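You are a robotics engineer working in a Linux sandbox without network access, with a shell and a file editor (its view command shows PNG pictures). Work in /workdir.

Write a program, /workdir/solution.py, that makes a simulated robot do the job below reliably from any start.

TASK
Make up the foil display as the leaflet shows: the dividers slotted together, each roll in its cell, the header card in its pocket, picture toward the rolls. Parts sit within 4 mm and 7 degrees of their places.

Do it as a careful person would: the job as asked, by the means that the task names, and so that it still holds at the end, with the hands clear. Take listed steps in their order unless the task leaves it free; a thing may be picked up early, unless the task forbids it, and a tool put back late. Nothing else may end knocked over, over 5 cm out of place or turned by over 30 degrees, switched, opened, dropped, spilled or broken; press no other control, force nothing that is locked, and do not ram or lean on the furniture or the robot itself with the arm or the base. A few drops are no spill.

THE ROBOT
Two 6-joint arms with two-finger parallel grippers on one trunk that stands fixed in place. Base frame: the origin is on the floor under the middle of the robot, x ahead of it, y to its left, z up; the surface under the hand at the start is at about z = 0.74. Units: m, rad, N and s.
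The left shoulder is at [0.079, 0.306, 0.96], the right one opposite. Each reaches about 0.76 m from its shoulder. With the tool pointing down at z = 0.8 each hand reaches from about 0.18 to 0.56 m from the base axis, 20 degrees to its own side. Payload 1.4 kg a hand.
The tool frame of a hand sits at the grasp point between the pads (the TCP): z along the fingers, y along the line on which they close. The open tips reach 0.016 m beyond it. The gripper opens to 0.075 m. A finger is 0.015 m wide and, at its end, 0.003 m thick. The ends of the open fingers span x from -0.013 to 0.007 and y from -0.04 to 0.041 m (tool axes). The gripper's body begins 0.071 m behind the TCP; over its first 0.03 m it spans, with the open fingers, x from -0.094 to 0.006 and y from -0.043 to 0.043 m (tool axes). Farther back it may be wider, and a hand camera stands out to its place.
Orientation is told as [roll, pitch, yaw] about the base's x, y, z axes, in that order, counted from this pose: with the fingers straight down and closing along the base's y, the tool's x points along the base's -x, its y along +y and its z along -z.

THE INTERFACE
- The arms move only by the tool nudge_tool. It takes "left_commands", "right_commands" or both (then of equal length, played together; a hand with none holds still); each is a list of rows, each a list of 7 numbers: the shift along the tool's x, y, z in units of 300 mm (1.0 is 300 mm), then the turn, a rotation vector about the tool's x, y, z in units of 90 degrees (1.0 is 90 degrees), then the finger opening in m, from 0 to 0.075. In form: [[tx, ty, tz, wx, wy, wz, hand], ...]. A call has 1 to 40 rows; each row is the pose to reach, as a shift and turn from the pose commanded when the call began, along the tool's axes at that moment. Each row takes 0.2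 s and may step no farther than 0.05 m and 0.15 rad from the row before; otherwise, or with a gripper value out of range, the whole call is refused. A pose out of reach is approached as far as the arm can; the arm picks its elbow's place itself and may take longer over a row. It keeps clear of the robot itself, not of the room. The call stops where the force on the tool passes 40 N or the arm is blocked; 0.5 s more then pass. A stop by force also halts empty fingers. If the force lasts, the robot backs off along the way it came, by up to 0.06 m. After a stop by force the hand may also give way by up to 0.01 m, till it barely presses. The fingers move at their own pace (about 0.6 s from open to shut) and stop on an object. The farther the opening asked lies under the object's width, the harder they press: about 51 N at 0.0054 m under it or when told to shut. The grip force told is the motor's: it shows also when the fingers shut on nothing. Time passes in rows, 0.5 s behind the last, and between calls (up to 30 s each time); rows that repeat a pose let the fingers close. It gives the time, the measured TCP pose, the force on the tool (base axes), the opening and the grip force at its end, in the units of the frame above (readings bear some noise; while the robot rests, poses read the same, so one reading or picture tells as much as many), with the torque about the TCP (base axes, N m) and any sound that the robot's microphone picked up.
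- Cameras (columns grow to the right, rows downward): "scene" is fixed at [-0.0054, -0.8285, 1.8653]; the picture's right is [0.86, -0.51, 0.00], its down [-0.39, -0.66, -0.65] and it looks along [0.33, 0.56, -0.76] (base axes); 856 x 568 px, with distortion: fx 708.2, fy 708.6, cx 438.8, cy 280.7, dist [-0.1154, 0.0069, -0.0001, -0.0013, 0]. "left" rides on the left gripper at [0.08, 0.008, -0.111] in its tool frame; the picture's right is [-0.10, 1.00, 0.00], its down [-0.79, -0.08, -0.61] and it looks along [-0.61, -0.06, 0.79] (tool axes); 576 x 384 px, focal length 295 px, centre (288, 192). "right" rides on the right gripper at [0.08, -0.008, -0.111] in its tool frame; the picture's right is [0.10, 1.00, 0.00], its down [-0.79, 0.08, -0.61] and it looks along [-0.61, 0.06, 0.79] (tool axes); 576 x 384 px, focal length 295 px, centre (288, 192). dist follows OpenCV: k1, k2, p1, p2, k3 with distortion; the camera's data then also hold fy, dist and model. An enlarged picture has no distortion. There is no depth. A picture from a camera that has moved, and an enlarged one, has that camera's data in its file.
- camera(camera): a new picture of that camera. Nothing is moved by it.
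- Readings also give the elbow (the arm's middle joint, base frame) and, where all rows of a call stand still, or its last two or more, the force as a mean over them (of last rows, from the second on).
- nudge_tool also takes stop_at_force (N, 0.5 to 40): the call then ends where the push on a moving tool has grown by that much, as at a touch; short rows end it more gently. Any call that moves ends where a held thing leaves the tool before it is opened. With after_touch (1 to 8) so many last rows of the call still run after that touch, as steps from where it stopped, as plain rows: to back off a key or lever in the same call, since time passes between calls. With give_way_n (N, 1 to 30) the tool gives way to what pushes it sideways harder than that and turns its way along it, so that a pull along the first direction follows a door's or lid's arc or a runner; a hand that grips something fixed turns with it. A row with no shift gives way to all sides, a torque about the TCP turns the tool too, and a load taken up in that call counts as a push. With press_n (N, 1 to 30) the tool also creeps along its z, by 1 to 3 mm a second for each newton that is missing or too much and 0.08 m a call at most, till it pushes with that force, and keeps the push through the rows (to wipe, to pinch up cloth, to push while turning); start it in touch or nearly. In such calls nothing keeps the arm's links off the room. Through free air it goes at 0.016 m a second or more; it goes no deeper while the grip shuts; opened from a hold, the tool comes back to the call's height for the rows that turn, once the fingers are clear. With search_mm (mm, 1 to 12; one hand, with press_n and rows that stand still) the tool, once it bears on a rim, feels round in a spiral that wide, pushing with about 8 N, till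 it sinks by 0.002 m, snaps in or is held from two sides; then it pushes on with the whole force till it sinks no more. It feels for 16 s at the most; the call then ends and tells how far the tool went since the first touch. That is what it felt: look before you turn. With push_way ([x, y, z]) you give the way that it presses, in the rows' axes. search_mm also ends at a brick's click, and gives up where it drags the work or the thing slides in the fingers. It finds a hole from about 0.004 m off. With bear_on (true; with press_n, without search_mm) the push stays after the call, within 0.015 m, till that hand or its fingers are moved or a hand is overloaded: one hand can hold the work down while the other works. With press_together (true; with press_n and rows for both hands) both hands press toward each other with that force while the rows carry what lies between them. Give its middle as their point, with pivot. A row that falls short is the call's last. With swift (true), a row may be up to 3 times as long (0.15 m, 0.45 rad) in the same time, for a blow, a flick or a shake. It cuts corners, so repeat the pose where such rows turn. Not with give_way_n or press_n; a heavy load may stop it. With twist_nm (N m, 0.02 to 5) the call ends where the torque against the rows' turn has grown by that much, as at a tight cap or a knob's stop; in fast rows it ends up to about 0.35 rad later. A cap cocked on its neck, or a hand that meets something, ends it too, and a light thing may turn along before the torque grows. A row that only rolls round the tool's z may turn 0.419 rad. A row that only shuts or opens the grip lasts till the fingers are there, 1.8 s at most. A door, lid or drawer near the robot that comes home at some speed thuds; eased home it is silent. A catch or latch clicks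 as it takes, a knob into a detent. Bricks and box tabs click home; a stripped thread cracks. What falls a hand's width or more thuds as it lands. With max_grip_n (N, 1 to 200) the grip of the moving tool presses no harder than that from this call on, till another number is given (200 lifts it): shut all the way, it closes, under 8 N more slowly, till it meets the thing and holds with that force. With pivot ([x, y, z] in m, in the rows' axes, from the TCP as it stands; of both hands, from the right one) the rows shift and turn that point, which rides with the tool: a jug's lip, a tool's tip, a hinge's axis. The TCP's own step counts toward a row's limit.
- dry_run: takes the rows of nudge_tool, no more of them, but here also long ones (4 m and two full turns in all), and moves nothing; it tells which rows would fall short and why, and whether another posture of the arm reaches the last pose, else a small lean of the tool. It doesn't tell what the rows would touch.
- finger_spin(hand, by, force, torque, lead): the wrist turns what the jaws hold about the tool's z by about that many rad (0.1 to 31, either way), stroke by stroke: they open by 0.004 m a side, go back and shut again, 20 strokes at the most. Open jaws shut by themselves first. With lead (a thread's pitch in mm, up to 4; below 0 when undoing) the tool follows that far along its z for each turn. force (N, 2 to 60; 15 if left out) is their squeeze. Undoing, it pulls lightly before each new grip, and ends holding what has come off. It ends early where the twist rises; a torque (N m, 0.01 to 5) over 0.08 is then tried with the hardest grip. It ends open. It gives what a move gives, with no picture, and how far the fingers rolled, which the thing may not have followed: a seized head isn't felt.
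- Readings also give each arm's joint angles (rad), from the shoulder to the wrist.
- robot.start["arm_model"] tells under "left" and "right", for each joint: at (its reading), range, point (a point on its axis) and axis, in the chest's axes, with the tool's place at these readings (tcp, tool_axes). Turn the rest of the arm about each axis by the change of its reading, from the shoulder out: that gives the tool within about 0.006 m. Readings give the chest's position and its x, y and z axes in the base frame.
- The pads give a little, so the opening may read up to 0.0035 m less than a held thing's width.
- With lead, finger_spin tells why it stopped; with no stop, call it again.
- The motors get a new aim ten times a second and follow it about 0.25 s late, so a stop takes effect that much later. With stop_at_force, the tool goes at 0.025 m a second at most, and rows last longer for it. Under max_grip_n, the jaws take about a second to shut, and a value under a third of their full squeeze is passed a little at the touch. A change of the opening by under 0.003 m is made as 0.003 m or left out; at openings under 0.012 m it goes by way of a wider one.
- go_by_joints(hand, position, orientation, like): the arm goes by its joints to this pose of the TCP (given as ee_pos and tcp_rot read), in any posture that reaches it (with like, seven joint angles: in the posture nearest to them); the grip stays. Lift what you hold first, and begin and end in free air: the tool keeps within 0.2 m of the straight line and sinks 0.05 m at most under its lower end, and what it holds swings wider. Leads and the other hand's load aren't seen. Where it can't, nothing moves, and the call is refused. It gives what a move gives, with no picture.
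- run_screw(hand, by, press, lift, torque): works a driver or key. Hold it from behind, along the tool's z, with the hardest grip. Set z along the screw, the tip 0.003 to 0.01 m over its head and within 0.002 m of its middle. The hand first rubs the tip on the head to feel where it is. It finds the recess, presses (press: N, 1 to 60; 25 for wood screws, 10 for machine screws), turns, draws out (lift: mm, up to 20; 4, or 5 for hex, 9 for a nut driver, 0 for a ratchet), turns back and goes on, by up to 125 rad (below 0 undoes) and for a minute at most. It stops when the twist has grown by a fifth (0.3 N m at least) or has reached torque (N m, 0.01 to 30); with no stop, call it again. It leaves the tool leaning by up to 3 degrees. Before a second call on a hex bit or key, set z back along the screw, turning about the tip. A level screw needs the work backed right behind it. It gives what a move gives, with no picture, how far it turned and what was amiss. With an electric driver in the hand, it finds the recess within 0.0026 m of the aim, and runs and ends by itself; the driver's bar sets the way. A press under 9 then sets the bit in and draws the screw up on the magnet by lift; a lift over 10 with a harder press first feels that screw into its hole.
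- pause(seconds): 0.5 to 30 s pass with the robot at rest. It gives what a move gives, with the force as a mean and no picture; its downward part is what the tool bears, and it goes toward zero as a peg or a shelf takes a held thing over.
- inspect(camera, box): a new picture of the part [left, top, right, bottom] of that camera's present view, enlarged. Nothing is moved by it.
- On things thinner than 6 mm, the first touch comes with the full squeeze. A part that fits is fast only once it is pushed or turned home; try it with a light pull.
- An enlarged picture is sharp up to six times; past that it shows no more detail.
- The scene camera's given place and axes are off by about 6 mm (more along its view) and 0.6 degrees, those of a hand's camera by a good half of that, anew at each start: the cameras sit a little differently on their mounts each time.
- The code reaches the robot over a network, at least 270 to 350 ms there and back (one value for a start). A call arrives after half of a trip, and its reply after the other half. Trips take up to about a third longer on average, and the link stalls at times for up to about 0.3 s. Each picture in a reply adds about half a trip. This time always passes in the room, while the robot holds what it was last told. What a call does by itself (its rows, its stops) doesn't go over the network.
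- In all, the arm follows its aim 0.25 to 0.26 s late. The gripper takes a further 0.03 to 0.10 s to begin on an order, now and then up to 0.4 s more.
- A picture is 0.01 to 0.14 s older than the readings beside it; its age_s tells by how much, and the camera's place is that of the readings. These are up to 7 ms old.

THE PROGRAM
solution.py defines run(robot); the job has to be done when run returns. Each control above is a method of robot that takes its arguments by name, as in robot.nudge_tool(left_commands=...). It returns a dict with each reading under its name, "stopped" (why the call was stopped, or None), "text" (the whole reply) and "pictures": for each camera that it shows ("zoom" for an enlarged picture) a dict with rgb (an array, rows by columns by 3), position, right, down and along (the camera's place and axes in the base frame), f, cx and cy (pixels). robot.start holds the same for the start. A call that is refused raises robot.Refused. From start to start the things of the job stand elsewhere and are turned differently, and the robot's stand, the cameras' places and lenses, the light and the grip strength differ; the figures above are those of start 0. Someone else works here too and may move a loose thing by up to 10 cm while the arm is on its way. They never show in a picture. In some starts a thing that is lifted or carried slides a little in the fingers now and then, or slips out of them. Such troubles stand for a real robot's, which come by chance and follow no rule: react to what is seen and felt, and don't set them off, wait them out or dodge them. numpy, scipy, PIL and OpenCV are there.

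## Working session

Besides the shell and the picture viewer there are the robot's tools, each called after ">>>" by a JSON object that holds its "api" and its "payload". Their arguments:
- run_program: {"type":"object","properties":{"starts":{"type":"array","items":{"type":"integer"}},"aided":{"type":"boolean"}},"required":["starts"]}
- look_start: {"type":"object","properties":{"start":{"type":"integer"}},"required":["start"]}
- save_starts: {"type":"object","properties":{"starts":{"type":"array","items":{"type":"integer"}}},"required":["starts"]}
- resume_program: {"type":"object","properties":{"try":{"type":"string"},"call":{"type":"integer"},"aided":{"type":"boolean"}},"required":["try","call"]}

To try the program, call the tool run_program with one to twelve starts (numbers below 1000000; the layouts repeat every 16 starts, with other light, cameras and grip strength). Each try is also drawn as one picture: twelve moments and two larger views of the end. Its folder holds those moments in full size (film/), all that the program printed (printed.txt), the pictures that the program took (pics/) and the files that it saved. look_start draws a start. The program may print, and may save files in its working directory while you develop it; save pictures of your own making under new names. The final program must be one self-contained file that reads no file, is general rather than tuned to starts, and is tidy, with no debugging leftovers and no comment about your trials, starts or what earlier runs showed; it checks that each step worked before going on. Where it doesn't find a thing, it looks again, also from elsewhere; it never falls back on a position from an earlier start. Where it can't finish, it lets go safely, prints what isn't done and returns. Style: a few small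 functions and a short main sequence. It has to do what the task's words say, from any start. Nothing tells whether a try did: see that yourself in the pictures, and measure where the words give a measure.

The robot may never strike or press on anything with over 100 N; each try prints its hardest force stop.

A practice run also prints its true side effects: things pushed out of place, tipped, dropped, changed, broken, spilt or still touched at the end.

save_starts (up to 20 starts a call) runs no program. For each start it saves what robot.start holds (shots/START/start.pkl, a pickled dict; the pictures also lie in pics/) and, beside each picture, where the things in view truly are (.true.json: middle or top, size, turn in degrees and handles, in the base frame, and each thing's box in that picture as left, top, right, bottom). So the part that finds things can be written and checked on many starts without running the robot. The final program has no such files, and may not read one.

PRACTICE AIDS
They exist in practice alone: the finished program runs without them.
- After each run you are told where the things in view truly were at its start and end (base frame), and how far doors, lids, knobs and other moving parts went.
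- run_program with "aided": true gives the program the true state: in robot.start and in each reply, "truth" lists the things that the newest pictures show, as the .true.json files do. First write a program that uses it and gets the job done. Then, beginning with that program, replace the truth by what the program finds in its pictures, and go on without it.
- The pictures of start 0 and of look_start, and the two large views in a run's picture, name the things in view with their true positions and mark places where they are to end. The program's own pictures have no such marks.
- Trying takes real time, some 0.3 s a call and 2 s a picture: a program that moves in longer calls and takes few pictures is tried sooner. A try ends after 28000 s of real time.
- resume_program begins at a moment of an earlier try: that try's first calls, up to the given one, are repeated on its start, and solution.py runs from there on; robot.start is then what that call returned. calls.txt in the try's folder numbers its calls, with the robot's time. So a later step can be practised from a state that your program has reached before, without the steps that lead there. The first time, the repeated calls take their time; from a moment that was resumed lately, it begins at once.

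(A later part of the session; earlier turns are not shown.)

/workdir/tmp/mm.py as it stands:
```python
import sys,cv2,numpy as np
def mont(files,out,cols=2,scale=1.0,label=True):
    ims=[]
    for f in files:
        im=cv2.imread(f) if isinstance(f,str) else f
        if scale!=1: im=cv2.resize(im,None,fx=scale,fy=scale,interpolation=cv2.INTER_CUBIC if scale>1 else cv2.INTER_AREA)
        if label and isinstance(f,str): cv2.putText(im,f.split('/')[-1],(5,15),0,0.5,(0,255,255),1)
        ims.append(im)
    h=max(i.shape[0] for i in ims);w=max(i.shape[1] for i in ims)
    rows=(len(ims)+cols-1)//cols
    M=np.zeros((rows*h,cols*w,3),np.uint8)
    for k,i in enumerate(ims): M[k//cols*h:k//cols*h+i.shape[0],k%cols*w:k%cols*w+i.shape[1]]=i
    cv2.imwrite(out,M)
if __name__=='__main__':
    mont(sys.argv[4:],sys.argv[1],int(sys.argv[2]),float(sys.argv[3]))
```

```bash
cd /workdir && cat src/g_work.py src/h_job.py src/z_main.py
```

```text
# ---------------------------------------------------------------- handling

def carrying_height(thing):
    return TABLE + 150 if thing.is_round else TRAVEL


def clear_of_card(bench, thing, grip):
    """The grip, leaned away from the tall card where that stands next to the thing."""
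    if thing is not bench.dividers[3] or thing.holder is not bench.rest:
        return grip
    return pose(0, 0, 30, roll=14 * np.sign(thing.place[0, 1])) @ pose(0, 0, -30) @ grip


def grasp(bench, arm, thing, grip, opening):
    """Looks at a thing from just above, comes down on it and shuts the fingers."""
    base, approach = thing.holder or thing, clear_of_card(bench, thing, grip)
    arm.opening = opening
    arm.travel(above(thing, thing.pose, approach, 39), carrying_height(thing))
    arm.move(pose(z=-12) @ arm.aim, pace=4)
    base.put(sight(bench, bench.look(arm), base, base.pose, (7, 7, 4, 1.5, 1.5, 2)))
    arm.shift(above(thing, thing.pose, approach, 9), pace=3)
    arm.shift(thing.pose @ approach)
    if norm(step_between(arm.pose, thing.pose @ approach)[:3]) > 6:
        raise Trouble(f"the fingers do not get round the {thing.name}")
    if approach is not grip:
        arm.shift(thing.pose @ between(approach, grip, 0.85))
    arm.grip(0, max_grip_n=30)
    say('grasped', thing.name, 'w %.1f' % arm.width, step_between(thing.pose @ grip, arm.pose))
    if not arm.holds(thing):
        raise Trouble(f"the fingers missed the {thing.name}")


def let_go(arm, opening, rise=35):
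    arm.grip(opening)
    arm.move(pose(z=rise) @ arm.aim, pace=8)


def drag(bench, thing, grip, goal):
    """Slides the box or the rest to the goal, holding it by thing."""
    arm, base = bench.left, thing.holder or thing
    grasp(bench, arm, thing, grip, 22)
    bench.homes.setdefault(base, levelled(base.pose))
    end = pose(z=1) @ goal @ inv(levelled(base.pose)) @ arm.pose
    for _ in range(2):
        arm.shift(end, pace=10)
    arm.move(arm.pose)
    let_go(arm, 22)
    base.put(goal)
    find(bench, arm, base)


def turn_to_reach(arm, divider, grip):
    if not can_take(arm, divider, divider.pose, grip):
        divider.place = divider.place @ pose(yaw=180)


def arrange(bench, jobs):
    """Brings the rest and the box within the left arm's reach."""
    jobs = [job for job in jobs if job.arm is bench.left and not job.is_done]
    first, last, span = jobs[0], jobs[-1], 497 if len(jobs) == 5 else 506
    for _ in range(5):
        if not can_take(bench.left, bench.card, levelled(bench.rest.pose) @ bench.card.place, last.grip, span):
            goal = plan_rest(bench, last)
            if norm((goal - bench.rest.pose)[:2, 3]) > 5:
                turn_to_reach(bench.left, first.part, first.grip)
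                drag(bench, first.part, first.grip, goal)
        elif not all(job.can_seat(levelled(bench.box.pose), span) for job in jobs):
            drag(bench, bench.box, fingers_at(-48, 64.6, 16, tilt=25), plan_box(bench, jobs))
        else:
            return
    raise Trouble("the box and the rest cannot be brought within reach")


def push_back(bench, base):
    """Pushes the box or the rest till it stands near where it stood before it was drawn up."""
    for _ in range(6):
        hunt(bench, bench.left, base)
        gap = step_between(base.pose, bench.homes[base])
        say('push', base.name, gap)
        if norm(gap[:2]) < 35 and abs(gap[5]) < 22:
            return
        bench.park(bench.left)
        arm, opening, (over, start, touch, end), goal = plan_push(bench, base, gap)
        arm.opening = opening
        arm.travel(over)
        arm.shift(pose(z=20) @ start, pace=8)
        arm.shift(start)
        arm.shift(touch, end, pace=5, stop_at_force=20)
        arm.move(over @ inv(touch) @ arm.pose, pace=8)
        base.put(goal)
        bench.park(bench.right)
    raise Trouble(f"the {base.name} is not back in its place")


class Watcher:
    """The idle arm, posted to see a seat from the side of the hand that works there.

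    The hand that holds the tall card cannot see the box, so the card is watched from two posts.
    Each post is kept with the box's pose as it is seen from there.
    """

    def __init__(self, bench, job):
        self.bench, self.job, self.arm = bench, job, bench.other(job.arm)
        box = levelled(bench.box.pose)
        yaw = bearing((box @ job.seat)[:, 0]) - 90 * self.arm.side
        yaw += np.clip(self.arm.azimuth(box[:, 3]) - yaw, -15, 15)
        stands = (([45, 0, 30], 65), ([10, -15, 30], 0)) if job.part is bench.card else (([0, 0, 30], 0),)
        self.posts = [[self.take_post(box, apply(box, target), yaw + turn), box] for target, turn in stands]

    def take_post(self, box, target, yaw):
        self.arm.opening, job = 75, self.job
        for distance in (430, 470, 510, 550):
            post = self.arm.vantage(target, distance, yaw, 28)
            self.arm.travel(post)
            if job.arm.has_room([pose(z=z) @ box @ job.seat @ job.grip for z in (job.start[2, 3] + 35, -5)]):
                break
        return post

    def views(self):
        """Two views, brought into one frame by the box that both show."""
        bench, box, job, views = self.bench, self.bench.box, self.job, []
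        field = np.vstack([corners(-75, 75, -70, 70, 0, 110), apply(job.seat @ job.start, job.part.corners)])
        if len(self.posts) == 1:
            views.append(bench.look(job.arm, apply(box.pose, field)))
            box.put(sight(bench, views[0], box, box.pose, (5, 5, 4, 1.5, 1.5, 1.5)))
        self.posts.reverse()
        for post in self.posts:
            if post is not self.posts[0]:
                self.arm.travel(post[0])
            views.append(bench.look(self.arm, apply(post[1], field)))
            post[1] = sight(bench, views[-1], box, post[1], (6, 6, 5, 1.5, 1.5, 1.5))
            views[-1].camera = box.pose @ inv(post[1]) @ views[-1].camera
        return views

    def measure(self):
        """Finds how the part sits in the hand."""
        arm, part = self.job.arm, self.job.part
        if not arm.holds(part):
            raise Trouble(f"the {part.name} is not in the hand")
        views, held, others = self.views(), [(part, part.place)], self.bench.scene(part)
        where, share = fit(views, held, arm.pose, (3, 1.5, 3, 1.5, 2, 1.5), others, enough=0.92, tries=5)
        if share < 0.65:
            wider, better = fit(views, held, arm.pose, (7, 2, 7, 2, 12, 2), others, tries=20)
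            if better > share + 0.05:
                where, share = wider, better
        if share > 0.35:
            part.put(where @ part.place, arm)


def check_seat(bench, job, views):
    """Marks the job as done if the views show its part at home."""
    part, seat = job.part, bench.box.pose @ job.seat
    where, share = fit(views, [(part, np.eye(4))], seat, (1.5, 1.5, 6, 2, 3, 1), bench.scene(part), enough=0.7)
    say('seat', part.name, '%.2f' % share, step_between(seat, where))
    if share > 0.5:
        part.put(where, bench.box)
        job.is_done = max(miss(part, seat)) < 3.2
    if job.is_done:
        part.place = job.seat


def miss(part, goal):
    """How far a part's foot is from where goal has it: lengthwise, sideways and in height."""
    feet = np.outer([-62, 62], [not part.is_round, 0, 0])
    return np.abs(apply(inv(goal) @ part.pose, feet) - feet).max(0)


def lead(bench, job, watcher, *way, pace):
    """Moves the held part through poses counted from its seat, looks, and gives its miss from the last."""
    job.arm.shift(*[bench.box.pose @ job.seat @ step @ inv(job.part.place) for step in way], pace=pace)
    watcher.measure()
    say('lead', job.part.name, '%.0f' % way[-1][2, 3], step_between(bench.box.pose @ job.seat @ way[-1], job.part.pose), 'grip', step_between(inv(job.grip), job.part.place), 'F', _STATE['reply'][job.arm.name + '_ft_force'][2])
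    return miss(job.part, bench.box.pose @ job.seat @ way[-1])


def steer(bench, job, watcher):
    """Brings the held part to the start of its way, always from above, so that the joints trail alike."""
    lead(bench, job, watcher, job.entry, pace=2)
    aim = job.start
    for _ in range(7):
        lead(bench, job, watcher, pose(z=13) @ aim, aim, pace=1.5)
        seat = bench.box.pose @ job.seat
        gaps = miss(job.part, seat @ job.start)
        if norm(gaps[:2]) < job.play and gaps[2] < 1.6 * job.play:
            return
        aim = between(inv(seat) @ job.part.pose, job.start, 0.75 if max(gaps) < 2 else 1)


def descend(bench, job, watcher):
    """Leads the held part down stage by stage; tells whether it got through all of them."""
    for stage in job.stages:
        gaps = lead(bench, job, watcher, *stage, pace=1.5)
        if 0 < gaps[2] - job.leeway[2] < 2:
            gaps = lead(bench, job, watcher, stage[-1], pace=1.5)
        if any(gaps > job.leeway):
            say('STUCK', gaps)
            return False
    return True


def insert(bench, job, watcher):
    for _ in range(3):
        steer(bench, job, watcher)
        if descend(bench, job, watcher):
            return
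        clear = bench.box.pose @ job.seat @ pose(z=15) @ job.entry @ inv(job.part.place)
        job.arm.move(pose(z=clear[2, 3] - job.arm.pose[2, 3]) @ job.arm.pose, clear, pace=6)
    raise Trouble(f"the {job.part.name} does not go in")


def stand_up(bench, roll):
    """Takes a fallen roll and stands it on the table, or lays it where that can be done next."""
    arm, opening, grip, upright = plan_rescue(bench, roll)
    goal = plan_set_down(bench, arm, roll, grip, upright)
    say('rescue', arm.name, opening, upright, (roll.pose @ grip)[:3, 3], 'to', goal[:3, 3])
    bench.park(bench.other(arm))
    grasp(bench, arm, roll, grip, opening)
    roll.put(None)
    arm.move(pose(z=40) @ arm.aim, pace=6)
    arm.travel(pose(z=40) @ goal, TABLE + 160)
    arm.shift(pose(z=15) @ goal)
    arm.shift(goal, pace=3)
    let_go(arm, opening, 70)
    roll.put(goal @ inv(grip))


def stands(roll):
    return abs(roll.pose[2, 2]) > 0.97 and apply(roll.pose, roll.middle)[2] < TABLE + 40


def pick_up(bench, job):
    arm, part = job.arm, job.part
    if part.place is None:
        raise Trouble(f"the {part.name} is not to be seen")
    if part.is_round:
        for _ in range(2):
            if not stands(part):
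                stand_up(bench, part)
        plan_roll(bench, job)
    elif part.holder is bench.rest and part is not bench.card:
        turn_to_reach(arm, part, job.grip)
    grasp(bench, arm, part, job.grip, 22 if part in bench.dividers else ROLL_OPENING)
    rise = 45 if part.holder is bench.box else 25
    part.holder, part.place = arm, inv(job.grip)
    arm.move(pose(z=rise) @ arm.aim, pace=6)


def put_in(bench, job):
    arm, part = job.arm, job.part
    watcher = Watcher(bench, job)
    arm.travel(bench.box.pose @ job.seat @ pose(z=15) @ job.entry @ job.grip, carrying_height(part))
    insert(bench, job, watcher)
    let_go(arm, 43 if part.is_round else 14, 55 if part is bench.card else 35)
    part.put(None)
    check_seat(bench, job, watcher.views())


def set_down(bench, job):
    """Leaves a part that did not go in on a free spot of the table."""
    arm, part = job.arm, job.part
    goal = plan_set_down(bench, arm, part, inv(part.place), 20)
    arm.travel(pose(z=40) @ goal)
    arm.shift(goal, pace=3)
    let_go(arm, 75, 70)
    part.put(None)


# ---------------------------------------------------------------- the job

def take_stock(bench, job, is_thorough):
    """After a mishap: lifts the hands and finds the things anew."""
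    part, near = job.part, job.arm.pose[:2, 3]
    if part.holder is job.arm and not job.arm.holds(part):
        part.put(None)
    for arm in (job.arm, bench.other(job.arm)):
        if part.holder is not arm:
            let_go(arm, min(arm.width + 10, 75) if arm.opening == 0 else arm.opening)
        bench.park(arm)
    idle = bench.other(job.arm)
    hunt(bench, idle, bench.box)
    if part.holder is job.arm:
        return
    if part.holder is not bench.rest:
        check_seat(bench, job, find(bench, idle, bench.box, (25, -25)))
    if not part.is_round:
        bench.park(idle)
        hunt(bench, bench.left, bench.rest)
    elif not job.is_done:
        part.put(None)
        survey(bench)
    if part.place is None or part.holder is None and is_thorough:
        seek(bench, part, near)


def complete(bench, jobs, job):
    for attempt in range(6):
        try:
            if attempt:
                take_stock(bench, job, attempt % 2 == 0)
            if job.part.holder is bench.rest:
                arrange(bench, jobs)
            if not job.is_done:
                if job.part.holder is not job.arm:
                    pick_up(bench, job)
                put_in(bench, job)
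        except Trouble as trouble:
            print(f"Trying again: {trouble}.")
            say('TROUBLE', trouble)
        if job.is_done:
            return
    raise Trouble(f"the {job.part.name} could not be put in")


def attempt(step, *arguments):
    """Does a step of the clearing up, and says so if it fails."""
    try:
        step(*arguments)
    except (Trouble, arguments[0].robot.Refused) as trouble:
        print(f"Not done: {trouble}.")


def run(robot):
    bench = Bench(robot)
    jobs = list_jobs(bench)
    try:
        calibrate(bench)
        hunt(bench, bench.left, bench.rest)
        bench.park(bench.left)
        survey(bench)
        bench.park(bench.right)
        for job in jobs:
            say('JOB', job.part.name)
            complete(bench, jobs, job)
    except (Trouble, robot.Refused) as trouble:
        print(f"Stopped: {trouble}.")
    for job in jobs:
        if job.part.holder is job.arm:
            attempt(set_down, bench, job)
    attempt(Bench.park, bench, bench.right)
    for base in bench.homes:
        attempt(push_back, bench, base)
    for arm in (bench.left, bench.right):
        attempt(Bench.park, bench, arm)
    missing = [job.part.name for job in jobs if not job.is_done]
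    print(f"Not put in: {', '.join(missing)}." if missing else "The display is made up.")
```

```bash
cd /workdir && cat src/b_vision.py src/c_search.py
```

```text
# ---------------------------------------------------------------- shapes

# The colour of each paint on top faces and on upright faces. The rolls come in the leaflet's order.
PAINTS = {
    "table": ((85, 115, 90), (85, 115, 90)),
    "maroon": ((115, 55, 58), (57, 33, 25)),
    "cream": ((165, 165, 140), (96, 99, 80)),
    "wood": ((135, 124, 79), (66, 60, 33)),
    "ring": ((130, 108, 66), (130, 108, 66)),
    "hole": ((35, 25, 12), (35, 25, 12)),
    "gold": ((121, 107, 37), (80, 80, 22)),
    "silver": ((163, 166, 156), (108, 110, 102)),
    "orange": ((116, 66, 22), (80, 48, 8)),
    "red": ((142, 30, 24), (75, 18, 14)),
    "pink": ((132, 91, 94), (90, 64, 65)),
    "purple": ((71, 44, 90), (42, 25, 55)),
    "blue": ((29, 67, 135), (12, 45, 80)),
    "green": ((25, 105, 40), (12, 65, 22)),
    "black": ((26, 27, 22), (10, 14, 10)),
}


def features(rgb):
    """Log colour, and a fourth channel that tells the green mat from warm things."""
    log = np.log(np.asarray(rgb, np.float32) + 8)
    return np.concatenate([log, 3 * np.clip(log[..., 1:2] - log[..., :1], 0, 0.17)], -1)


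LOOKS = features(list(PAINTS.values()))
COLOURS = list(PAINTS)[-9:]


class Body:
    """A rigid thing of painted blocks (paint, x0, x1, y0, y1, z0, z1), or of upright cylinders."""

    def __init__(self, name, blocks, is_round=False):
        self.name, self.is_round = name, is_round
        self.paint = np.array([list(PAINTS).index(block[0]) for block in blocks])
        spans = np.sort(np.reshape([block[1:] for block in blocks], (-1, 3, 2)).astype(float))
        self.low, self.high = spans[..., 0], spans[..., 1]
        self.corners = corners(*np.c_[self.low.min(0), self.high.max(0)].ravel())
        self.middle = self.corners.mean(0)
        self.points, self.tangents = self.rims() if is_round else self.block_edges()
        self.holder, self.place = None, None

    @property
    def pose(self):
        """Its pose in the base frame; place counts from the body or arm that holds it."""
        return self.place if self.holder is None else self.holder.pose @ self.place

    def put(self, where, holder=None):
        self.holder = holder
        self.place = where if holder is None else inv(holder.pose) @ where

    def block_edges(self):
        points, tangents = [], []
        for low, high in zip(self.low, self.high):
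            for axis, ends in itertools.product(range(3), itertools.product((0.0, 1.0), repeat=2)):
                count = round((high - low)[axis] / 4)
                for share in (np.arange(count) + 0.5) / max(count, 1):
                    points.append(low + np.insert(ends, axis, share) * (high - low))
                    tangents.append(np.eye(3)[axis])
        return np.array(points), np.array(tangents)

    def rims(self):
        points = []
        for (radius, _, top), bottom in zip(self.high, self.low[:, 2]):
            angles = np.linspace(0, 2 * np.pi, round(2.5 * radius), endpoint=False)
            points += [(radius * np.cos(angle), radius * np.sin(angle), z) for angle in angles for z in (bottom, top)]
        return np.array(points), np.cross([0, 0, 1], points) / norm(np.array(points)[:, :2], axis=1, keepdims=True)

    def edges(self, eye):
        """Points on its edges, with a cylinder's outline as seen from eye, and their directions."""
        if not self.is_round:
            return self.points, self.tangents
        radius, _, height = self.high[0]
        half = np.arccos(min(1, radius / norm(eye[:2])))
        outline = [(radius * np.cos(angle), radius * np.sin(angle), z)
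                   for angle in np.arctan2(eye[1], eye[0]) + np.array([-half, half])
                   for z in np.arange(2, height, 3)]
        upward = np.tile([0, 0, 1], (len(outline), 1))
        return np.vstack([self.points, outline]), np.vstack([self.tangents, upward])

    def cast(self, eye, rays):
        """For rays in its own frame: how far each goes, the paint hit and whether on a side."""
        rays = np.where(np.abs(rays) < 1e-9, 1e-9, rays)[:, None]
        first, second = (self.low - eye) / rays, (self.high - eye) / rays
        enter, leave = np.minimum(first, second), np.maximum(first, second)
        if self.is_round:
            square = (rays[..., :2] ** 2).sum(2)
            nearest = -(rays[..., :2] @ eye[:2]) / square
            inside = nearest ** 2 - (eye[:2] @ eye[:2] - self.high[:, 0] ** 2) / square
            half = np.sign(inside) * np.sqrt(np.abs(inside))
            enter[..., :2], leave[..., :2] = (nearest - half)[..., None], (nearest + half)[..., None]
        depth = enter.max(2)
        depth[(depth >= leave.min(2)) | (depth < 0)] = np.inf
        ray, block = np.arange(len(depth)), depth.argmin(1)
        return depth[ray, block], self.paint[block], enter[ray, block].argmax(1) != 2

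    def distance(self, points):
        """How far the nearest of these points (base frame) is from it."""
        local = apply(inv(self.pose), points)[:, None]
        outside = np.maximum(self.low - local, local - self.high)
        if self.is_round:
            outside[..., 0], outside[..., 1] = norm(local[..., :2], axis=2) - self.high[:, 0], -np.inf
        return (norm(np.maximum(outside, 0), axis=2) + np.minimum(outside.max(2), 0)).min()


MIDDLE, PITCH, FLOOR = -4.4, 42.6, 4.2


def make_box():
    """x runs from its front to the pocket, y to its left."""
    blocks = [("maroon", -71, -67.2, -66.5, 66.5, 0, 36), ("maroon", 58.5, 62.4, -62.7, 62.7, 0, 36),
              ("maroon", 67.3, 71.1, -62.7, 62.7, 0, 43.5), ("cream", -67.2, 58.5, -62.7, 62.7, 0, FLOOR)]
    for side in (-1, 1):
        blocks.append(("maroon", -67.2, 71, side * 62.7, side * 66.5, 0, 36))
        for x, way in itertools.product((MIDDLE - PITCH / 2, MIDDLE + PITCH / 2), (-1, 1)):
            blocks.append(("cream", x + 2 * way, x + 5 * way, side * 58.7, side * 62.7, FLOOR, 34))
    return Body("box", blocks)


def make_rest():
    """x runs from the first divider to the header card."""
    walls = [-110] + [x + way for x in range(-90, 91, 45) for way in (-2, 2)] + [110]
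    lands = [("wood", x0, x1, -50, 50, 6, 18) for x0, x1 in zip(walls[::2], walls[1::2])]
    return Body("rest", lands + [("wood", -110, 110, -50, 50, 0, 6)])


def make_divider(name, slots_up):
    solid, slotted = ((0, 20), (20, 40)) if slots_up else ((20, 40), (0, 20))
    teeth = [("cream", x0, x1, -1.5, 1.5, *slotted) for x0, x1 in ((-62, -23), (-19.6, 19.6), (23, 62))]
    return Body(name, teeth + [("cream", -62, 62, -1.5, 1.5, *solid)])


def make_card():
    """Its picture faces -y."""
    return Body("header card", [("maroon", -61.5, 61.5, -1.5, -1.2, 0, 150),
                                ("cream", -61.5, 61.5, -1.2, 1.5, 0, 150)])


def make_roll(colour):
    tubes = ((colour, 18.4, 1.2), (colour, 17.2, 0.04), ("ring", 9.5, 0.02), ("hole", 7.2, 0))
    return Body(colour + " roll", [(paint, -r, r, -r, r, inset, 64 - inset) for paint, r, inset in tubes], True)


# ---------------------------------------------------------------- seeing

class View:
    """A picture with its camera's pose; free marks the pixels that no hand covers."""

    def __init__(self, picture, camera, hulls):
        self.camera, self.focal = camera, picture["f"]
        self.centre = np.array([picture["cx"], picture["cy"]]) - 0.5
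        self.rgb = cv2.GaussianBlur(picture["rgb"].astype(np.float32), (0, 0), 0.7)
        self.features = features(self.rgb)
        self.free = np.ones(self.rgb.shape[:2], np.float32)
        for hull in hulls:
            seen = apply(inv(camera), hull)
            if seen[:, 2].min() > 10:
                cv2.fillConvexPoly(self.free, cv2.convexHull(np.int32(self.pixels(seen))), 0)

    def pixels(self, seen):
        return self.focal * seen[..., :2] / np.maximum(seen[..., 2:], 1) + self.centre

    def rays(self, pixels):
        flat = (pixels - self.centre) / self.focal
        return np.concatenate([flat, np.ones_like(flat[..., :1])], -1)


def sample(image, pixels):
    return cv2.remap(image, pixels.astype(np.float32), None, cv2.INTER_LINEAR)


def render(camera, rays, scene):
    """Depth, paint and side along rays of a camera, for a scene of (body, pose) on the table."""
    nearest = [np.full(len(rays), np.inf), np.zeros(len(rays), int), np.zeros(len(rays), int)]
    for body, where in scene:
        local = inv(where) @ camera
        hit = body.cast(local[:3, 3], rays @ local[:3, :3].T)
        closer = hit[0] < nearest[0]
        nearest = [np.where(closer, new, old) for new, old in zip(hit, nearest)]
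    return nearest


def edge_weights(contrast, by_hue):
    """The mix of the features that should rise across edges of that contrast."""
    on_mat = np.abs(contrast[:, 3:]) > 0.4
    grey = contrast[:, :3].mean(1, keepdims=True)
    hue = contrast[:, :3] - grey
    is_vivid = norm(hue, axis=1, keepdims=True) > 0.25
    colour = hue + 0.4 * grey * ~(is_vivid & (by_hue | on_mat))
    colour *= (is_vivid | ~on_mat) / norm(colour, axis=1, keepdims=True)
    return np.c_[colour, np.sign(contrast[:, 3:]) * on_mat]


def visible_edges(view, group, where, others):
    """The edge points of a group of bodies that the view should show.

    Gives the points, their pixels, their normals, the weights by which to find them, and
    which of them part two paints and so are sure to show in any light.
    """
    local = inv(view.camera) @ where
    points, tangents = [], []
    for body, place in group:
        own_points, own_tangents = body.edges(inv(local @ place)[:3, 3])
        points.append(apply(place, own_points))
        tangents.append(own_tangents @ place[:3, :3].T)
    points, tangents = np.vstack(points), np.vstack(tangents)
    scene = [(body, where @ place) for body, place in group] + others
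    seen = apply(local, points)
    pixels = view.pixels(seen)
    along = view.pixels(apply(local, points + tangents)) - pixels
    keep = sample(view.free, pixels[None])[0] > 0.99
    keep &= norm(along, axis=1) * seen[:, 2] > 0.25 * view.focal
    keep[keep] = render(view.camera, seen[keep], scene)[0] > 0.998
    points, pixels, along = points[keep], pixels[keep], along[keep]
    normals = along[:, ::-1] * [1, -1] / norm(along, axis=1, keepdims=True)
    before, after = (tuple(render(view.camera, view.rays(pixels + way * normals), scene)[1:]) for way in (-1.2, 1.2))
    contrast = LOOKS[after] - LOOKS[before]
    keep = norm(contrast, axis=1) > 0.22
    mirrors = [(paint == list(PAINTS).index("silver")) & (side == 1) for paint, side in (before, after)]
    sure = (before[0] != after[0]) & ~mirrors[0] & ~mirrors[1]
    return points[keep], pixels[keep], normals[keep], edge_weights(contrast[keep], group[0][0].is_round), sure[keep]


def match_edges(view, pixels, normals, weights, reach):
    """How far along its normal each edge is found, and whether it is found at all."""
    steps = np.arange(-reach - 2, reach + 2.1, 0.5)
    line = pixels[:, None] + steps[:, None] * normals[:, None]
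    profile = (sample(view.features, line) * weights[:, None]).sum(2)
    profile[sample(view.free, line) < 0.99] = np.nan
    rise = profile[:, 4:] - profile[:, :-4]
    peaks = np.where((rise[:, 1:-1] >= rise[:, :-2]) & (rise[:, 1:-1] > rise[:, 2:]), rise[:, 1:-1], 0)
    best = (np.minimum(peaks, 0.35) * np.exp(-0.8 * (steps[3:-3] / reach) ** 2)).argmax(1)
    offsets, near = steps[3:-3][best], np.arange(-2.5, 2.6, 0.5)
    for _ in range(2):
        rgb = sample(view.rgb, pixels[:, None] + (offsets[:, None] + near)[..., None] * normals[:, None])
        jump = rgb[:, -2] - rgb[:, 1]
        slope = np.maximum((np.diff(rgb, axis=1) * jump[:, None]).sum(2), 0) ** 2 + 1e-9
        offsets = offsets + (slope * (near[1:] - 0.25)).sum(1) / slope.sum(1)
    return offsets, peaks[np.arange(len(best)), best] > 0.06


def fit_edges(views, group, start, guess, doubt, others, reaches):
    """Moves a group from start till its edges lie on the pictures'; gives the pose and the share that do.

    doubt is how far the pose may be from guess, along and about each of its axes.
    """
    where, prior, share = start, np.diag(1.0 / np.square(doubt)), 0
    for reach in reaches:
        found, counts, expected = [], [], 0
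        for view in views:
            points, pixels, normals, weights, sure = visible_edges(view, group, where, others)
            if len(points):
                offsets, ok = match_edges(view, pixels, normals, weights, reach)
                found.append((view, points[ok], pixels[ok] + (offsets[:, None] * normals)[ok], normals[ok]))
                worth = np.where(sure, 1, 0.15)
                counts.append(worth[ok])
                expected += worth.sum()
        if expected < 15:
            return where, 0
        for scale in np.maximum(0.6, reach * 0.5 * 0.7 ** np.arange(6)):
            slopes, misses, leeway = [], [], []
            for view, points, targets, normals in found:
                local = inv(view.camera) @ where
                seen = apply(local, points)
                slope = np.c_[normals, -(normals * seen[:, :2]).sum(1) / seen[:, 2]]
                slope = slope * view.focal / seen[:, 2:] @ local[:3, :3]
                slopes.append(np.c_[slope, np.radians(np.cross(points, slope))])
                misses.append(((targets - view.pixels(seen)) * normals).sum(1))
                leeway.append(np.maximum(1.2, 0.7 * view.focal / seen[:, 2]))
            slopes, misses = np.vstack(slopes), np.concatenate(misses)
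            weighted = slopes.T * 0.2 / (max(1, scale) * (1 + (misses / scale) ** 2)) ** 2
            pull = weighted @ misses + prior @ step_between(where, guess)
            where = where @ from_step(np.linalg.solve(weighted @ slopes + prior, pull))
        share = (np.abs(misses) < np.concatenate(leeway)) @ np.concatenate(counts) / expected
    return where, share


def fit(views, group, guess, doubt, others=(), enough=0.75, tries=8):
    """The best of several edge fits, begun around the guess and around the best so far."""
    random, best, best_share = np.random.default_rng(0), guess, 0
    for attempt in range(tries):
        start = (best if attempt % 2 else guess) @ from_step(random.normal(0, doubt) * 0.5 * (attempt > 0))
        where, share = fit_edges(views, group, start, guess, doubt, list(others), (20, 12, 7, 4, 3))
        if share > best_share:
            best, best_share = where, share
        if best_share > enough:
            break
    return best, best_share


def plan_view(view, area, height, grain):
    """The picture laid out on a level plane: the plane's points, their features and what is in sight."""
    xs, ys = np.arange(*area[:2], grain), np.arange(*area[2:], grain)
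    points = np.stack(np.meshgrid(xs, ys, [height], indexing="ij"), -1)[:, :, 0]
    pixels = view.pixels(apply(inv(view.camera), points))
    return points, sample(view.features, pixels)[..., :3], sample(view.free, pixels) > 0.99


def balance(view):
    """What the light and the camera add to the log colours, judged by the mat."""
    log = view.features[::4, ::4, :3][view.free[::4, ::4] > 0]
    mat = log[(np.abs(log[:, 1] - log[:, 0] - 0.25) < 0.22) & (np.abs(log[:, 2] - log[:, 1] + 0.2) < 0.25)]
    return np.median(mat, axis=0) - LOOKS[0, 0, :3] if len(mat) else np.zeros(3)


def unlikeness(log, looks):
    """How far log colours are from a paint's; brightness counts for little."""
    gap = log - looks[..., :3]
    grey = gap.mean(-1, keepdims=True)
    return norm(gap - 0.85 * grey, axis=-1)


def search(view, group, area, headings):
    """The pose within area (x0, x1, y0, y1) at which the group's colours best match the picture."""
    points, log, in_sight = plan_view(view, np.add(area, [-150, 150, -150, 150]), TABLE + 20, 4)
    wanted = np.union1d(range(4), [body.paint[0] for body, _ in group])
    gaps = unlikeness(log[:, :, None, None] - balance(view), LOOKS[wanted]).min(3)
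    votes = np.where(gaps.min(2) < 0.35, wanted[gaps.argmin(2)], -1)
    maps = {paint: np.float32(np.where(in_sight, votes == paint, 0.3)) for paint in wanted}
    patch = points[:75, :75] - points[37, 37] * [1, 1, 0]

    def best_at(heading, x, y):
        scene = [(body, pose(x, y, TABLE, heading) @ at) for body, at in group]
        rays = apply(inv(view.camera), patch + [x, y, 0]).reshape(-1, 3)
        paints = render(view.camera, rays, scene)[1].reshape(75, 75)
        around = cv2.dilate(np.uint8(paints > 0), np.ones((9, 9))) > 0
        masks = {paint: np.float32(around & (paints == paint)) for paint in np.intersect1d(paints[around], wanted)}
        scores = [cv2.matchTemplate(maps[paint], mask / mask.sum(), cv2.TM_CCORR) for paint, mask in masks.items()]
        score = np.average(scores, 0, [np.sqrt(mask.sum()) for mask in masks.values()])
        row, column = np.unravel_index(score.argmax(), score.shape)
        return score.max(), heading, *points[row + 37, column + 37, :2]

    score, heading, x, y = max(best_at(heading, np.mean(area[:2]), np.mean(area[2:])) for heading in headings)
    for step in (8, 3):
        score, heading, x, y = max(best_at(heading + turn, x, y) for turn in (-step, 0, step))
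    return pose(x, y, TABLE, heading), score


def spot_rolls(view, area):
    """For each colour, how well the likeliest roll top within area matches, and that roll's pose."""
    points, log, in_sight = plan_view(view, area, TABLE + 64, 2)
    log, radius = log - balance(view), 2 * np.hypot(*np.mgrid[-9:10, -9:10])

    def around(image, inner, outer):
        ring = np.float32((radius >= inner) & (radius <= outer))
        return cv2.filter2D(np.float32(image), -1, ring / ring.sum())

    face, grey = around(log, 12.5, 16), np.log(np.exp(log).mean(2) + 20)
    rough = np.sqrt(np.abs(around(grey ** 2, 12.5, 16) - around(grey, 12.5, 16) ** 2))
    core = np.minimum(around(log[..., 0], 7.5, 9.5) - around(log[..., 0], 0, 5), 0.9)
    gaps = unlikeness(face[:, :, None], LOOKS[-9:, 0])
    scores = (core - 3 * rough)[..., None] - gaps
    scores *= (gaps == gaps.min(2, keepdims=True)) & (around(in_sight, 0, 18) > 0.99)[..., None]
    scores, points = scores.reshape(-1, 9), points.reshape(-1, 3)
    return [(scores[best, colour], pose(*points[best, :2], TABLE)) for colour, best in enumerate(scores.argmax(0))]


def stray_colour(view, part, scene):
    """For each pixel, how much more it looks like the part than like what is known to be there."""
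    pixels = np.stack(np.meshgrid(np.arange(1.5, 576, 4), np.arange(1.5, 384, 4)), -1)
    known = np.array([render(view.camera, rays, scene)[1] for rays in view.rays(pixels)])
    gaps = unlikeness(sample(view.features, pixels)[:, :, None, None, :3] - balance(view), LOOKS).min(3)
    rival = gaps[..., 0]
    for paint in np.unique(known):
        near = cv2.dilate(np.uint8(known == paint), np.ones((5, 5))) > 0
        rival = np.where(near, np.minimum(rival, gaps[..., paint]), rival)
    own = gaps[..., part.paint[:1] if part.is_round else part.paint].min(2)
    lead = np.clip((np.minimum(rival, 0.6) - own) / 0.12, -1.0 * (known == 0), 1)
    return cv2.resize(np.float32(lead), (576, 384)) * view.free


def stray_spots(view, colour):
    """The places on the table, best first, where a patch of stray colour shows."""
    rays = view.rays(np.stack(np.meshgrid(np.arange(576), np.arange(384)), -1)) @ view.camera[:3, :3].T
    spots = view.camera[:3, 3] + rays * (TABLE + 25 - view.camera[2, 3]) / np.minimum(rays[..., 2:], -0.1)
    on_table = (np.abs(spots[..., :2] - [490, -40]) < [260, 480]).all(2)
    patch = np.maximum(colour, 0)
    score = (cv2.blur(patch, (21, 21)) - 1.2 * cv2.blur(patch, (121, 121))) * on_table
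    for _ in range(2):
        best = spots.reshape(-1, 3)[score.argmax()]
        if score.max() > 0.25:
            yield best
        score = score * (norm(spots - best, axis=2) > 80)


def covered(view, colour, points):
    """For each cloud of points, about how much stray colour its outline takes in, less the other colour."""
    pixels = view.pixels(apply(inv(view.camera), points))
    spread = pixels - pixels.mean(1, keepdims=True)
    return sample(colour, pixels).mean(1) * np.linalg.det(spread.transpose(0, 2, 1) @ spread) ** 0.35


def stray_poses(views, colours, part, spot):
    """Poses near the spot at which the part's bulk fills the stray colour in all of the views."""
    random = np.random.default_rng(0)
    bulk = random.uniform(part.corners[0], part.corners[-1], (200, 3)) - part.middle
    bulk = bulk[norm(bulk[:, :2], axis=1) < part.high[0, 0]] if part.is_round else bulk
    places, turns = spot + random.normal(0, 22, (4000, 3)), Rotation.random(4000, random_state=0)
    for spread in 12 * 0.75 ** np.arange(9):
        points = bulk @ turns.as_matrix().transpose(0, 2, 1) + places[:, None]
        score = sum(covered(view, colour, points) for view, colour in zip(views, colours))
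        sunk = np.maximum(TABLE - 2 - points[..., 2].min(1), 0)
        best = np.argsort(0.05 * sunk * np.abs(score) - score)[:60]
        poses = [rigid(turns[index].as_matrix(), places[index]) @ pose(*-part.middle) for index in best[::15]]
        places = places[best.repeat(25)] + random.normal(0, spread, (1500, 3))
        turns = Rotation.from_rotvec(random.normal(0, 2 * spread, (1500, 3)), degrees=True) * turns[best.repeat(25)]
    return poses
```

```bash
cd /workdir && cat tmp/c13.py; cat tmp/lib.py; cat tmp/lg.sh tmp/ev.sh; ls runs | tail -30; df -h . | tail -1
```

```text
from c12 import *
def blind(OFF,bias,sd,cancel=True,ref=(340,300,970)):
    E=[];C=[];W=[]
    for k,(S,M,F,box) in D.items():
        def res(x):
            b=box@pose(*x[:2]*50,0,x[2]*10);r=[x[3:]]
            for (name,side),v in zip((('left',1),('right',-1)),x[3:].reshape(2,-1)):
                m=M[name]@from_step(v[6:12]*[3,3,5,.35,.35,.35]);s=apply(inv(m),FINGERTIPS);off=v[:6]*OFF
                B=pose(*cancel*base(side,off,ref,bias)+v[12:]*sd)
                r+=[(s/s[:,2:]-F[name]).ravel()/.002]+[step_between(b,B@tool_at(side,q+off)@m@w)/[1,1,1,.3,.3,.3] for n,q,w in S if n==name]
            return np.concatenate(r)
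        o=least_squares(res,np.zeros(33),ftol=1e-3);b=box@pose(*o.x[:2]*50,0,o.x[2]*10);E.append(np.r_[(b-box)[:2,3],o.x[2]*10]);C.append(2*o.cost);W.append(np.abs(o.fun[30:]).max())
    print(OFF,bias,sd,cancel,'mean',np.mean(E,0),'sd',np.std(E,0),'max',np.abs(E).max(0),'cost %.0f max %.0f worst %.1f'%(np.median(C),max(C),max(W)),flush=True)
blind(np.array([2,2,2,4,3,3]),(0,0,0),0,False)
for OFF in ([1,1,1.2,4,3,3],[.6,.6,1,4,3,3]):
  for bias,sd in (((0,0,0),0),((0,0,0),3),((-4.5,3,0),0),((-4.5,3,0),2)): blind(np.array(OFF),bias,sd)
import sys,glob,pickle,time
sys.path[:0]=['/workdir/tmp']
for f in sorted(glob.glob('/workdir/src/[a-y]_*.py')): exec(compile(open(f).read(),f,'exec'))
from mm import mont
np.set_printoptions(precision=2,suppress=True,linewidth=170)
def draw(view,group,where,others=(),scale=1.5,im=None):
    if im is None:
        im=cv2.resize(np.uint8(255*(view.rgb[:,:,::-1]/255*(.6+.4*view.free[...,None]))**.8),None,fx=scale,fy=scale,interpolation=cv2.INTER_CUBIC)
    P,uv,n,dc,sure=visible_edges(view,group,where,list(others))
    if len(P):
        off,ok=match_edges(view,uv,n,dc,3)
        for p,o,k,u in zip(uv,off,ok,sure):
            cv2.circle(im,tuple(np.int32(((p+.5)*scale-.5)*16)),16,(0,255,0) if k and abs(o)<1.2 else (255,0,255) if u else (255,150,0),-1,cv2.LINE_AA,4)
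    return im
def true_pose(t): return pose(t['centre'][0]*1e3,t['centre'][1]*1e3,TABLE,t['yaw']+90)
def load(run):
    L=pickle.load(open(f'/workdir/runs/{run}/views.pkl','rb'))
    class V:
        log=L
        def __getitem__(s,i):
            l=L[i];v=View(dict(rgb=cv2.imdecode(l['rgb'],1),f=l['f'],cx=l['cx'],cy=l['cy']),l['camera'],l['hulls']);v.log=l;return v
    return V()
BODY={b.name:b for b in [make_box(),make_rest(),make_card()]+[make_divider(f'divider {i+1}',i<2) for i in range(4)]+[make_roll(c) for c in COLOURS]}
def fitargs(V,i,k=-1):
    f=V.log[i]['fits'][k];vs=[]
    for j,c in f['views']:
        v=V[j];v.camera=c;vs.append(v)
    return vs,[(BODY[n],p) for n,p in f['group']],f['guess'],f['doubt'],[(BODY[n],p) for n,p in f['others']],f['where'],f['q']
def show(V,i,k=-1,scale=1.3):
    vs,g,guess,doubt,o,w,q=fitargs(V,i,k);ims=[]
    for v in vs:
        im=draw(v,g,w,o,scale);cv2.putText(im,'%d %s %.2f'%(i,g[0][0].name,q),(4,16),0,.55,(0,255,255),1);ims.append(im)
    return ims
#!/bin/bash
# lg.sh RUN from to [width]
awk -F'[][]' -v a=$2 -v b=$3 '$2+0>=a && $2+0<=b' /workdir/runs/$1/log.txt | grep -v "None \['stops so far" | grep -v 'fit .*q \(0.[789]\|1.0\)' | sed 's/  */ /g; s/\[ /[/g' | cut -c1-${4:-150}
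#!/bin/bash
grep -E "${2:-JOB|TROUBLE|seat|TEXT|seek|rescue|push|Error|mv }" /workdir/runs/$1/log.txt | grep -v "None \['stops so far" | sed 's/  */ /g; s/\[ /[/g' | cut -c1-${3:-170}
025_start8
026_start8
027_start8
028_start8
029_start8
030_start8
031_start8
032_start8
033_start8
034_start8
035_start16
035_start17
035_start18
035_start19
036_start16
036_start17
036_start19
036_start20
037_start19
037_start21
037_start23
037_start24
037_start25
037_start26
038_start21
038_start24
038_start25
038_start27
038_start28
038_start30
/dev/vda        252G  5.9G   76G   8% /
```

```bash
cd /workdir && tmp/lg.sh 038_start27 335 420 210 | head -70; cat tmp/c12.py | head -30
```

```text
[339] lead pink roll 58 [0.9 3.2 -0.8 0.7 -0.3 1. ] grip [-2. 0.4 -1. 0.2 0.3 0. ] F -0.8
[342] fit pink roll [145, 146] q 0.66 moved [0.2 -0.1 -0.2 -0. 0.1 0.1] 0.3s
[342] lead pink roll 43 [0.9 1.4 1.1 0.2 -0.5 0.7] grip [-2.4 0.4 -1. 0.3 0.5 0. ] F 0.3
[345] fit pink roll [147, 148] q 0.66 moved [-0.1 -0.1 -0. -0.1 0.1 0.1] 0.4s
[345] lead pink roll 43 [-0.3 -0. -0.1 0.2 0.3 0.3] grip [-2.4 0.5 -0.9 0.4 0.6 0. ] F 0.9
[348] lead pink roll 30 [-1. -0.9 -1.5 -0.1 0. 0. ] grip [-2.2 0.5 -0.8 0.6 0.2 0. ] F -0.2
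[351] lead pink roll 21 [0.8 -1.6 1.7 -0.3 -0.5 0. ] grip [-2. 0.4 -0.9 0.6 -0.2 -0. ] F 0.3
[355] seat pink roll 0.71 [-0.7 -0.2 0.4 0.6 -2.4 0. ]
[355] JOB purple roll
[361] grasped purple roll w 35.7 [2.3 -1.2 0.8 0.3 0.3 0.6]
[368] lead purple roll 58 [4.2 1.3 6.3 0.1 -1.5 -0.2] grip [2.7 0.1 1.3 0.1 -0.8 0. ] F 3.5
[369] mv r 16 to [460.9 21.4 834.7] miss [-2.4 0.4 16.4] dj [-0.1 -1.8 -0.4 1.7 -0.7 0.7] span 470 F [-3.4 -5.1 22.2] w 36.1 j [40.5 51.4 62.1 44.2 82.8 -21. ]
[371] lead purple roll 43 [5.5 0.9 19.6 1.4 -4.1 -0.3] grip [5.2 1.1 3. 1.1 -3.1 0. ] F 22.2
[374] fit purple roll [160, 161] q 0.39 moved [-1.5 -0.6 -0.8 0.3 -1.2 0. ] 0.4s
[374] lead purple roll 43 [8.9 -2. -4.7 -1.3 -10.6 0.7] grip [12.5 0.6 5.7 0.4 -12.9 0.1] F 16.3
[377] fit purple roll [162, 163] q 0.52 moved [-1. 0. 1. 0.1 -1. -0. ] 0.3s
[377] lead purple roll 43 [0.8 5.6 -3.9 -1.1 -7.7 1.3] grip [16.3 -0. 7.8 -0. -19.4 0. ] F 11.0
[378] mv r 24 to [462.3 16.5 828.8] miss [-25.4 -23.8 -2.1] dj [0.1 -5.8 10.3 -5.9 0.4 -0.6] span 554 F [2.3 2.8 11.1] w 35.7 j [42.2 78.3 13.4 87.2 90.1 -18.9]
[379] fit box [164] q 0.12 moved [1.6 -1.6 0.2 0. 0.2 0.4] 0.8s
[379] TROUBLE the box is not where it was
[385] search box 165 0.74 [436. 58.] 0
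[390] fit box [166] q 0.67 moved [8.4 -0.7 2.2 0.1 0.1 0. ] 1.3s
[391] fit purple roll [166, 167] q 0.32 moved [1.9 0.4 -0.5 0. -0.2 -0. ] 0.4s
[391] lead purple roll 58 [7.6 3.5 6.9 -0.3 -16.2 0.9] grip [24.6 0.7 13.4 0.5 -33.7 0.2] F 13.3
[392] TEXT None ['right hand out of reach, approached as far as the arm can: row 26 (row 26: joint 4 at its end (1 is at the shoulder); short by 0.003 m and 0.017 rad)']
[392] mv r 32 to [430.7 11.8 827.4] miss [-37.3 -31.1 -8.4] dj [0.1 -10.8 19.6 -14. -0.5 -0.7] span 577 F [3.2 2.8 -0.4] w 35.7 j [43.2 80.7 13.4 97.5 91.1 -4.2]
[393] fit box [168] q 0.28 moved [2.4 0. 0.9 -0. 0.1 0.1] 0.4s
[393] TROUBLE the box is not where it was
[394] mv r 17 to [270. -320. 990.] miss [-4.9 -1.5 27. ] dj [2.5 2.3 -7.9 8.3 4.6 2.4] span 323 F [0.1 0.2 -1.5] w 35.7 j [-3. -18.2 116. 63.5 88.9 -4.6]
[400] search box 169 0.75 [400. 18.] -5
[400] fit box [169] q 0.46 moved [-0.6 3.3 -9.3 -0.1 1.9 -2.3] 1.6s
[404] mv r 35 to [388.7 -27.8 842.4] miss [12. 16.6 7.2] dj [0.4 -11.7 18.9 -15.6 -0.4 -0.7] span 518 F [-7.8 -8.8 19.8] w 35.3 j [42.3 77.8 13.4 99.1 91.3 2.3]
[405] fit box [170] q 0.64 moved [-4.7 -2.2 1.6 -0.1 1.9 0.7] 1.5s
[406] fit purple roll [170, 171] q 0.39 moved [-3.6 0.2 -2.9 -0.1 0. -0. ] 0.3s
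[406] lead purple roll 58 [22.2 3.1 6.2 -0.9 0.3 0.5] grip [15.6 0.5 14.5 0.4 -23.6 0.1] F 19.8
[408] fit box [172] q 0.60 moved [-2.7 0.4 1.7 0.5 0.5 -0.3] 0.7s
[409] fit purple roll [172, 173] q 0.53 moved [-2.8 -0.3 -2.1 0.3 -1.9 0. ] 0.3s
[409] lead purple roll 43 [-23. -2.2 -3.1 -1.3 -2.7 0. ] grip [19.8 0.3 18.9 0.4 -33.4 0.1] F 4.7
[410] mv r 30 to [390. -29.5 823.6] miss [3. 7.6 2.4] dj [0.5 -12. 20.9 -15.3 0.4 0.2] span 523 F [-8. -8.1 10.6] w 35.0 j [41.3 80.5 13.4 98.8 89.3 1.3]
[412] lead purple roll 43 [11.2 1. -2.8 -0.2 -5.5 -0.5] grip [19.5 0.5 18.9 0.5 -33.1 0.1] F 10.6
[413] TEXT None ['right hand out of reach, approached as far as the arm can: row 10 (row 10: joint 4 at its end (1 is at the shoulder); short by 0.003 m and 0.017 rad)']
[413] mv r 23 to [380. -39.3 827.4] miss [1.3 8.3 -2.5] dj [0.7 -14.5 25.3 -19.7 0.1 0.7] span 528 F [-2.7 -1.4 -0.4] w 35.0 j [41.2 81.4 13.4 103.4 89.3 0.6]
[414] fit box [176] q 0.68 moved [-2. 0.3 -0.5 0.5 -0.4 -0.2] 0.9s
[415] lead purple roll 43 [-3.6 -0.3 -5.3 -0.2 -1.4 -0.2] grip [20.5 0.4 17.8 0.4 -32.6 0.1] F -0.4
[416] TEXT None ['right hand out of reach, approached as far as the arm can: row 4 (row 4: joint 4 at its end (1 is at the shoulder); short by 0.004 m and 0.017 rad)']
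[418] lead purple roll 43 [-4.8 -0.5 -6.3 -0. -0.5 -0.1] grip [20.8 0.5 17.4 0.4 -32.3 0.1] F -2.4
[419] TEXT None ['right hand out of reach, approached as far as the arm can: row 4 (row 4: joint 4 at its end (1 is at the shoulder); short by 0.003 m and 0.0 rad)']
from lib import *
D=pickle.load(open('calibs.pkl','rb'));D.pop('8')
np.set_printoptions(precision=1)
OFF=np.array([1,1,1.2,4,3,3])
def base(side,off,ref,bias):
    q0=joints_for(side,hand_pose(ref[0],ref[1]*side,ref[2]))[0]
    return (tool_at(side,q0)-tool_at(side,q0+off))[:3,3]+np.multiply(bias,[1,side,1])
def total(ref,bias,sd=3,verbose=False):
    C=[];R=[]
    for k,(S,M,F,box) in D.items():
        for name,side in(('left',1),('right',-1)):
            def res(v):
                m=M[name]@from_step(v[6:12]*[3,3,5,.35,.35,.35]);s=apply(inv(m),FINGERTIPS);off=v[:6]*OFF
                B=pose(*base(side,off,ref,bias)+v[12:]*sd)
                return np.concatenate([v,(s/s[:,2:]-F[name]).ravel()/.002]+[step_between(box,B@tool_at(side,q+off)@m@w)/[1,1,1,.3,.3,.3] for n,q,w in S if n==name])
            o=least_squares(res,np.zeros(15),ftol=1e-3);C.append(2*o.cost);R.append(np.r_[o.x[:6]*OFF,o.x[12:]*sd*[1,side,1],o.x[6:12]*[3,3,5,.35,.35,.35]])
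    print(ref,bias,'median %.0f mean %.1f max %.0f'%(np.median(C),np.mean(C),max(C)),'mean',np.mean(R,0),'sd',np.std(R,0),flush=True)
if __name__=='__main__':
  for ref in((310,300,970),(400,300,970),(310,300,850),(400,200,850),(310,200,970)): total(ref,(-4,1,0))
```

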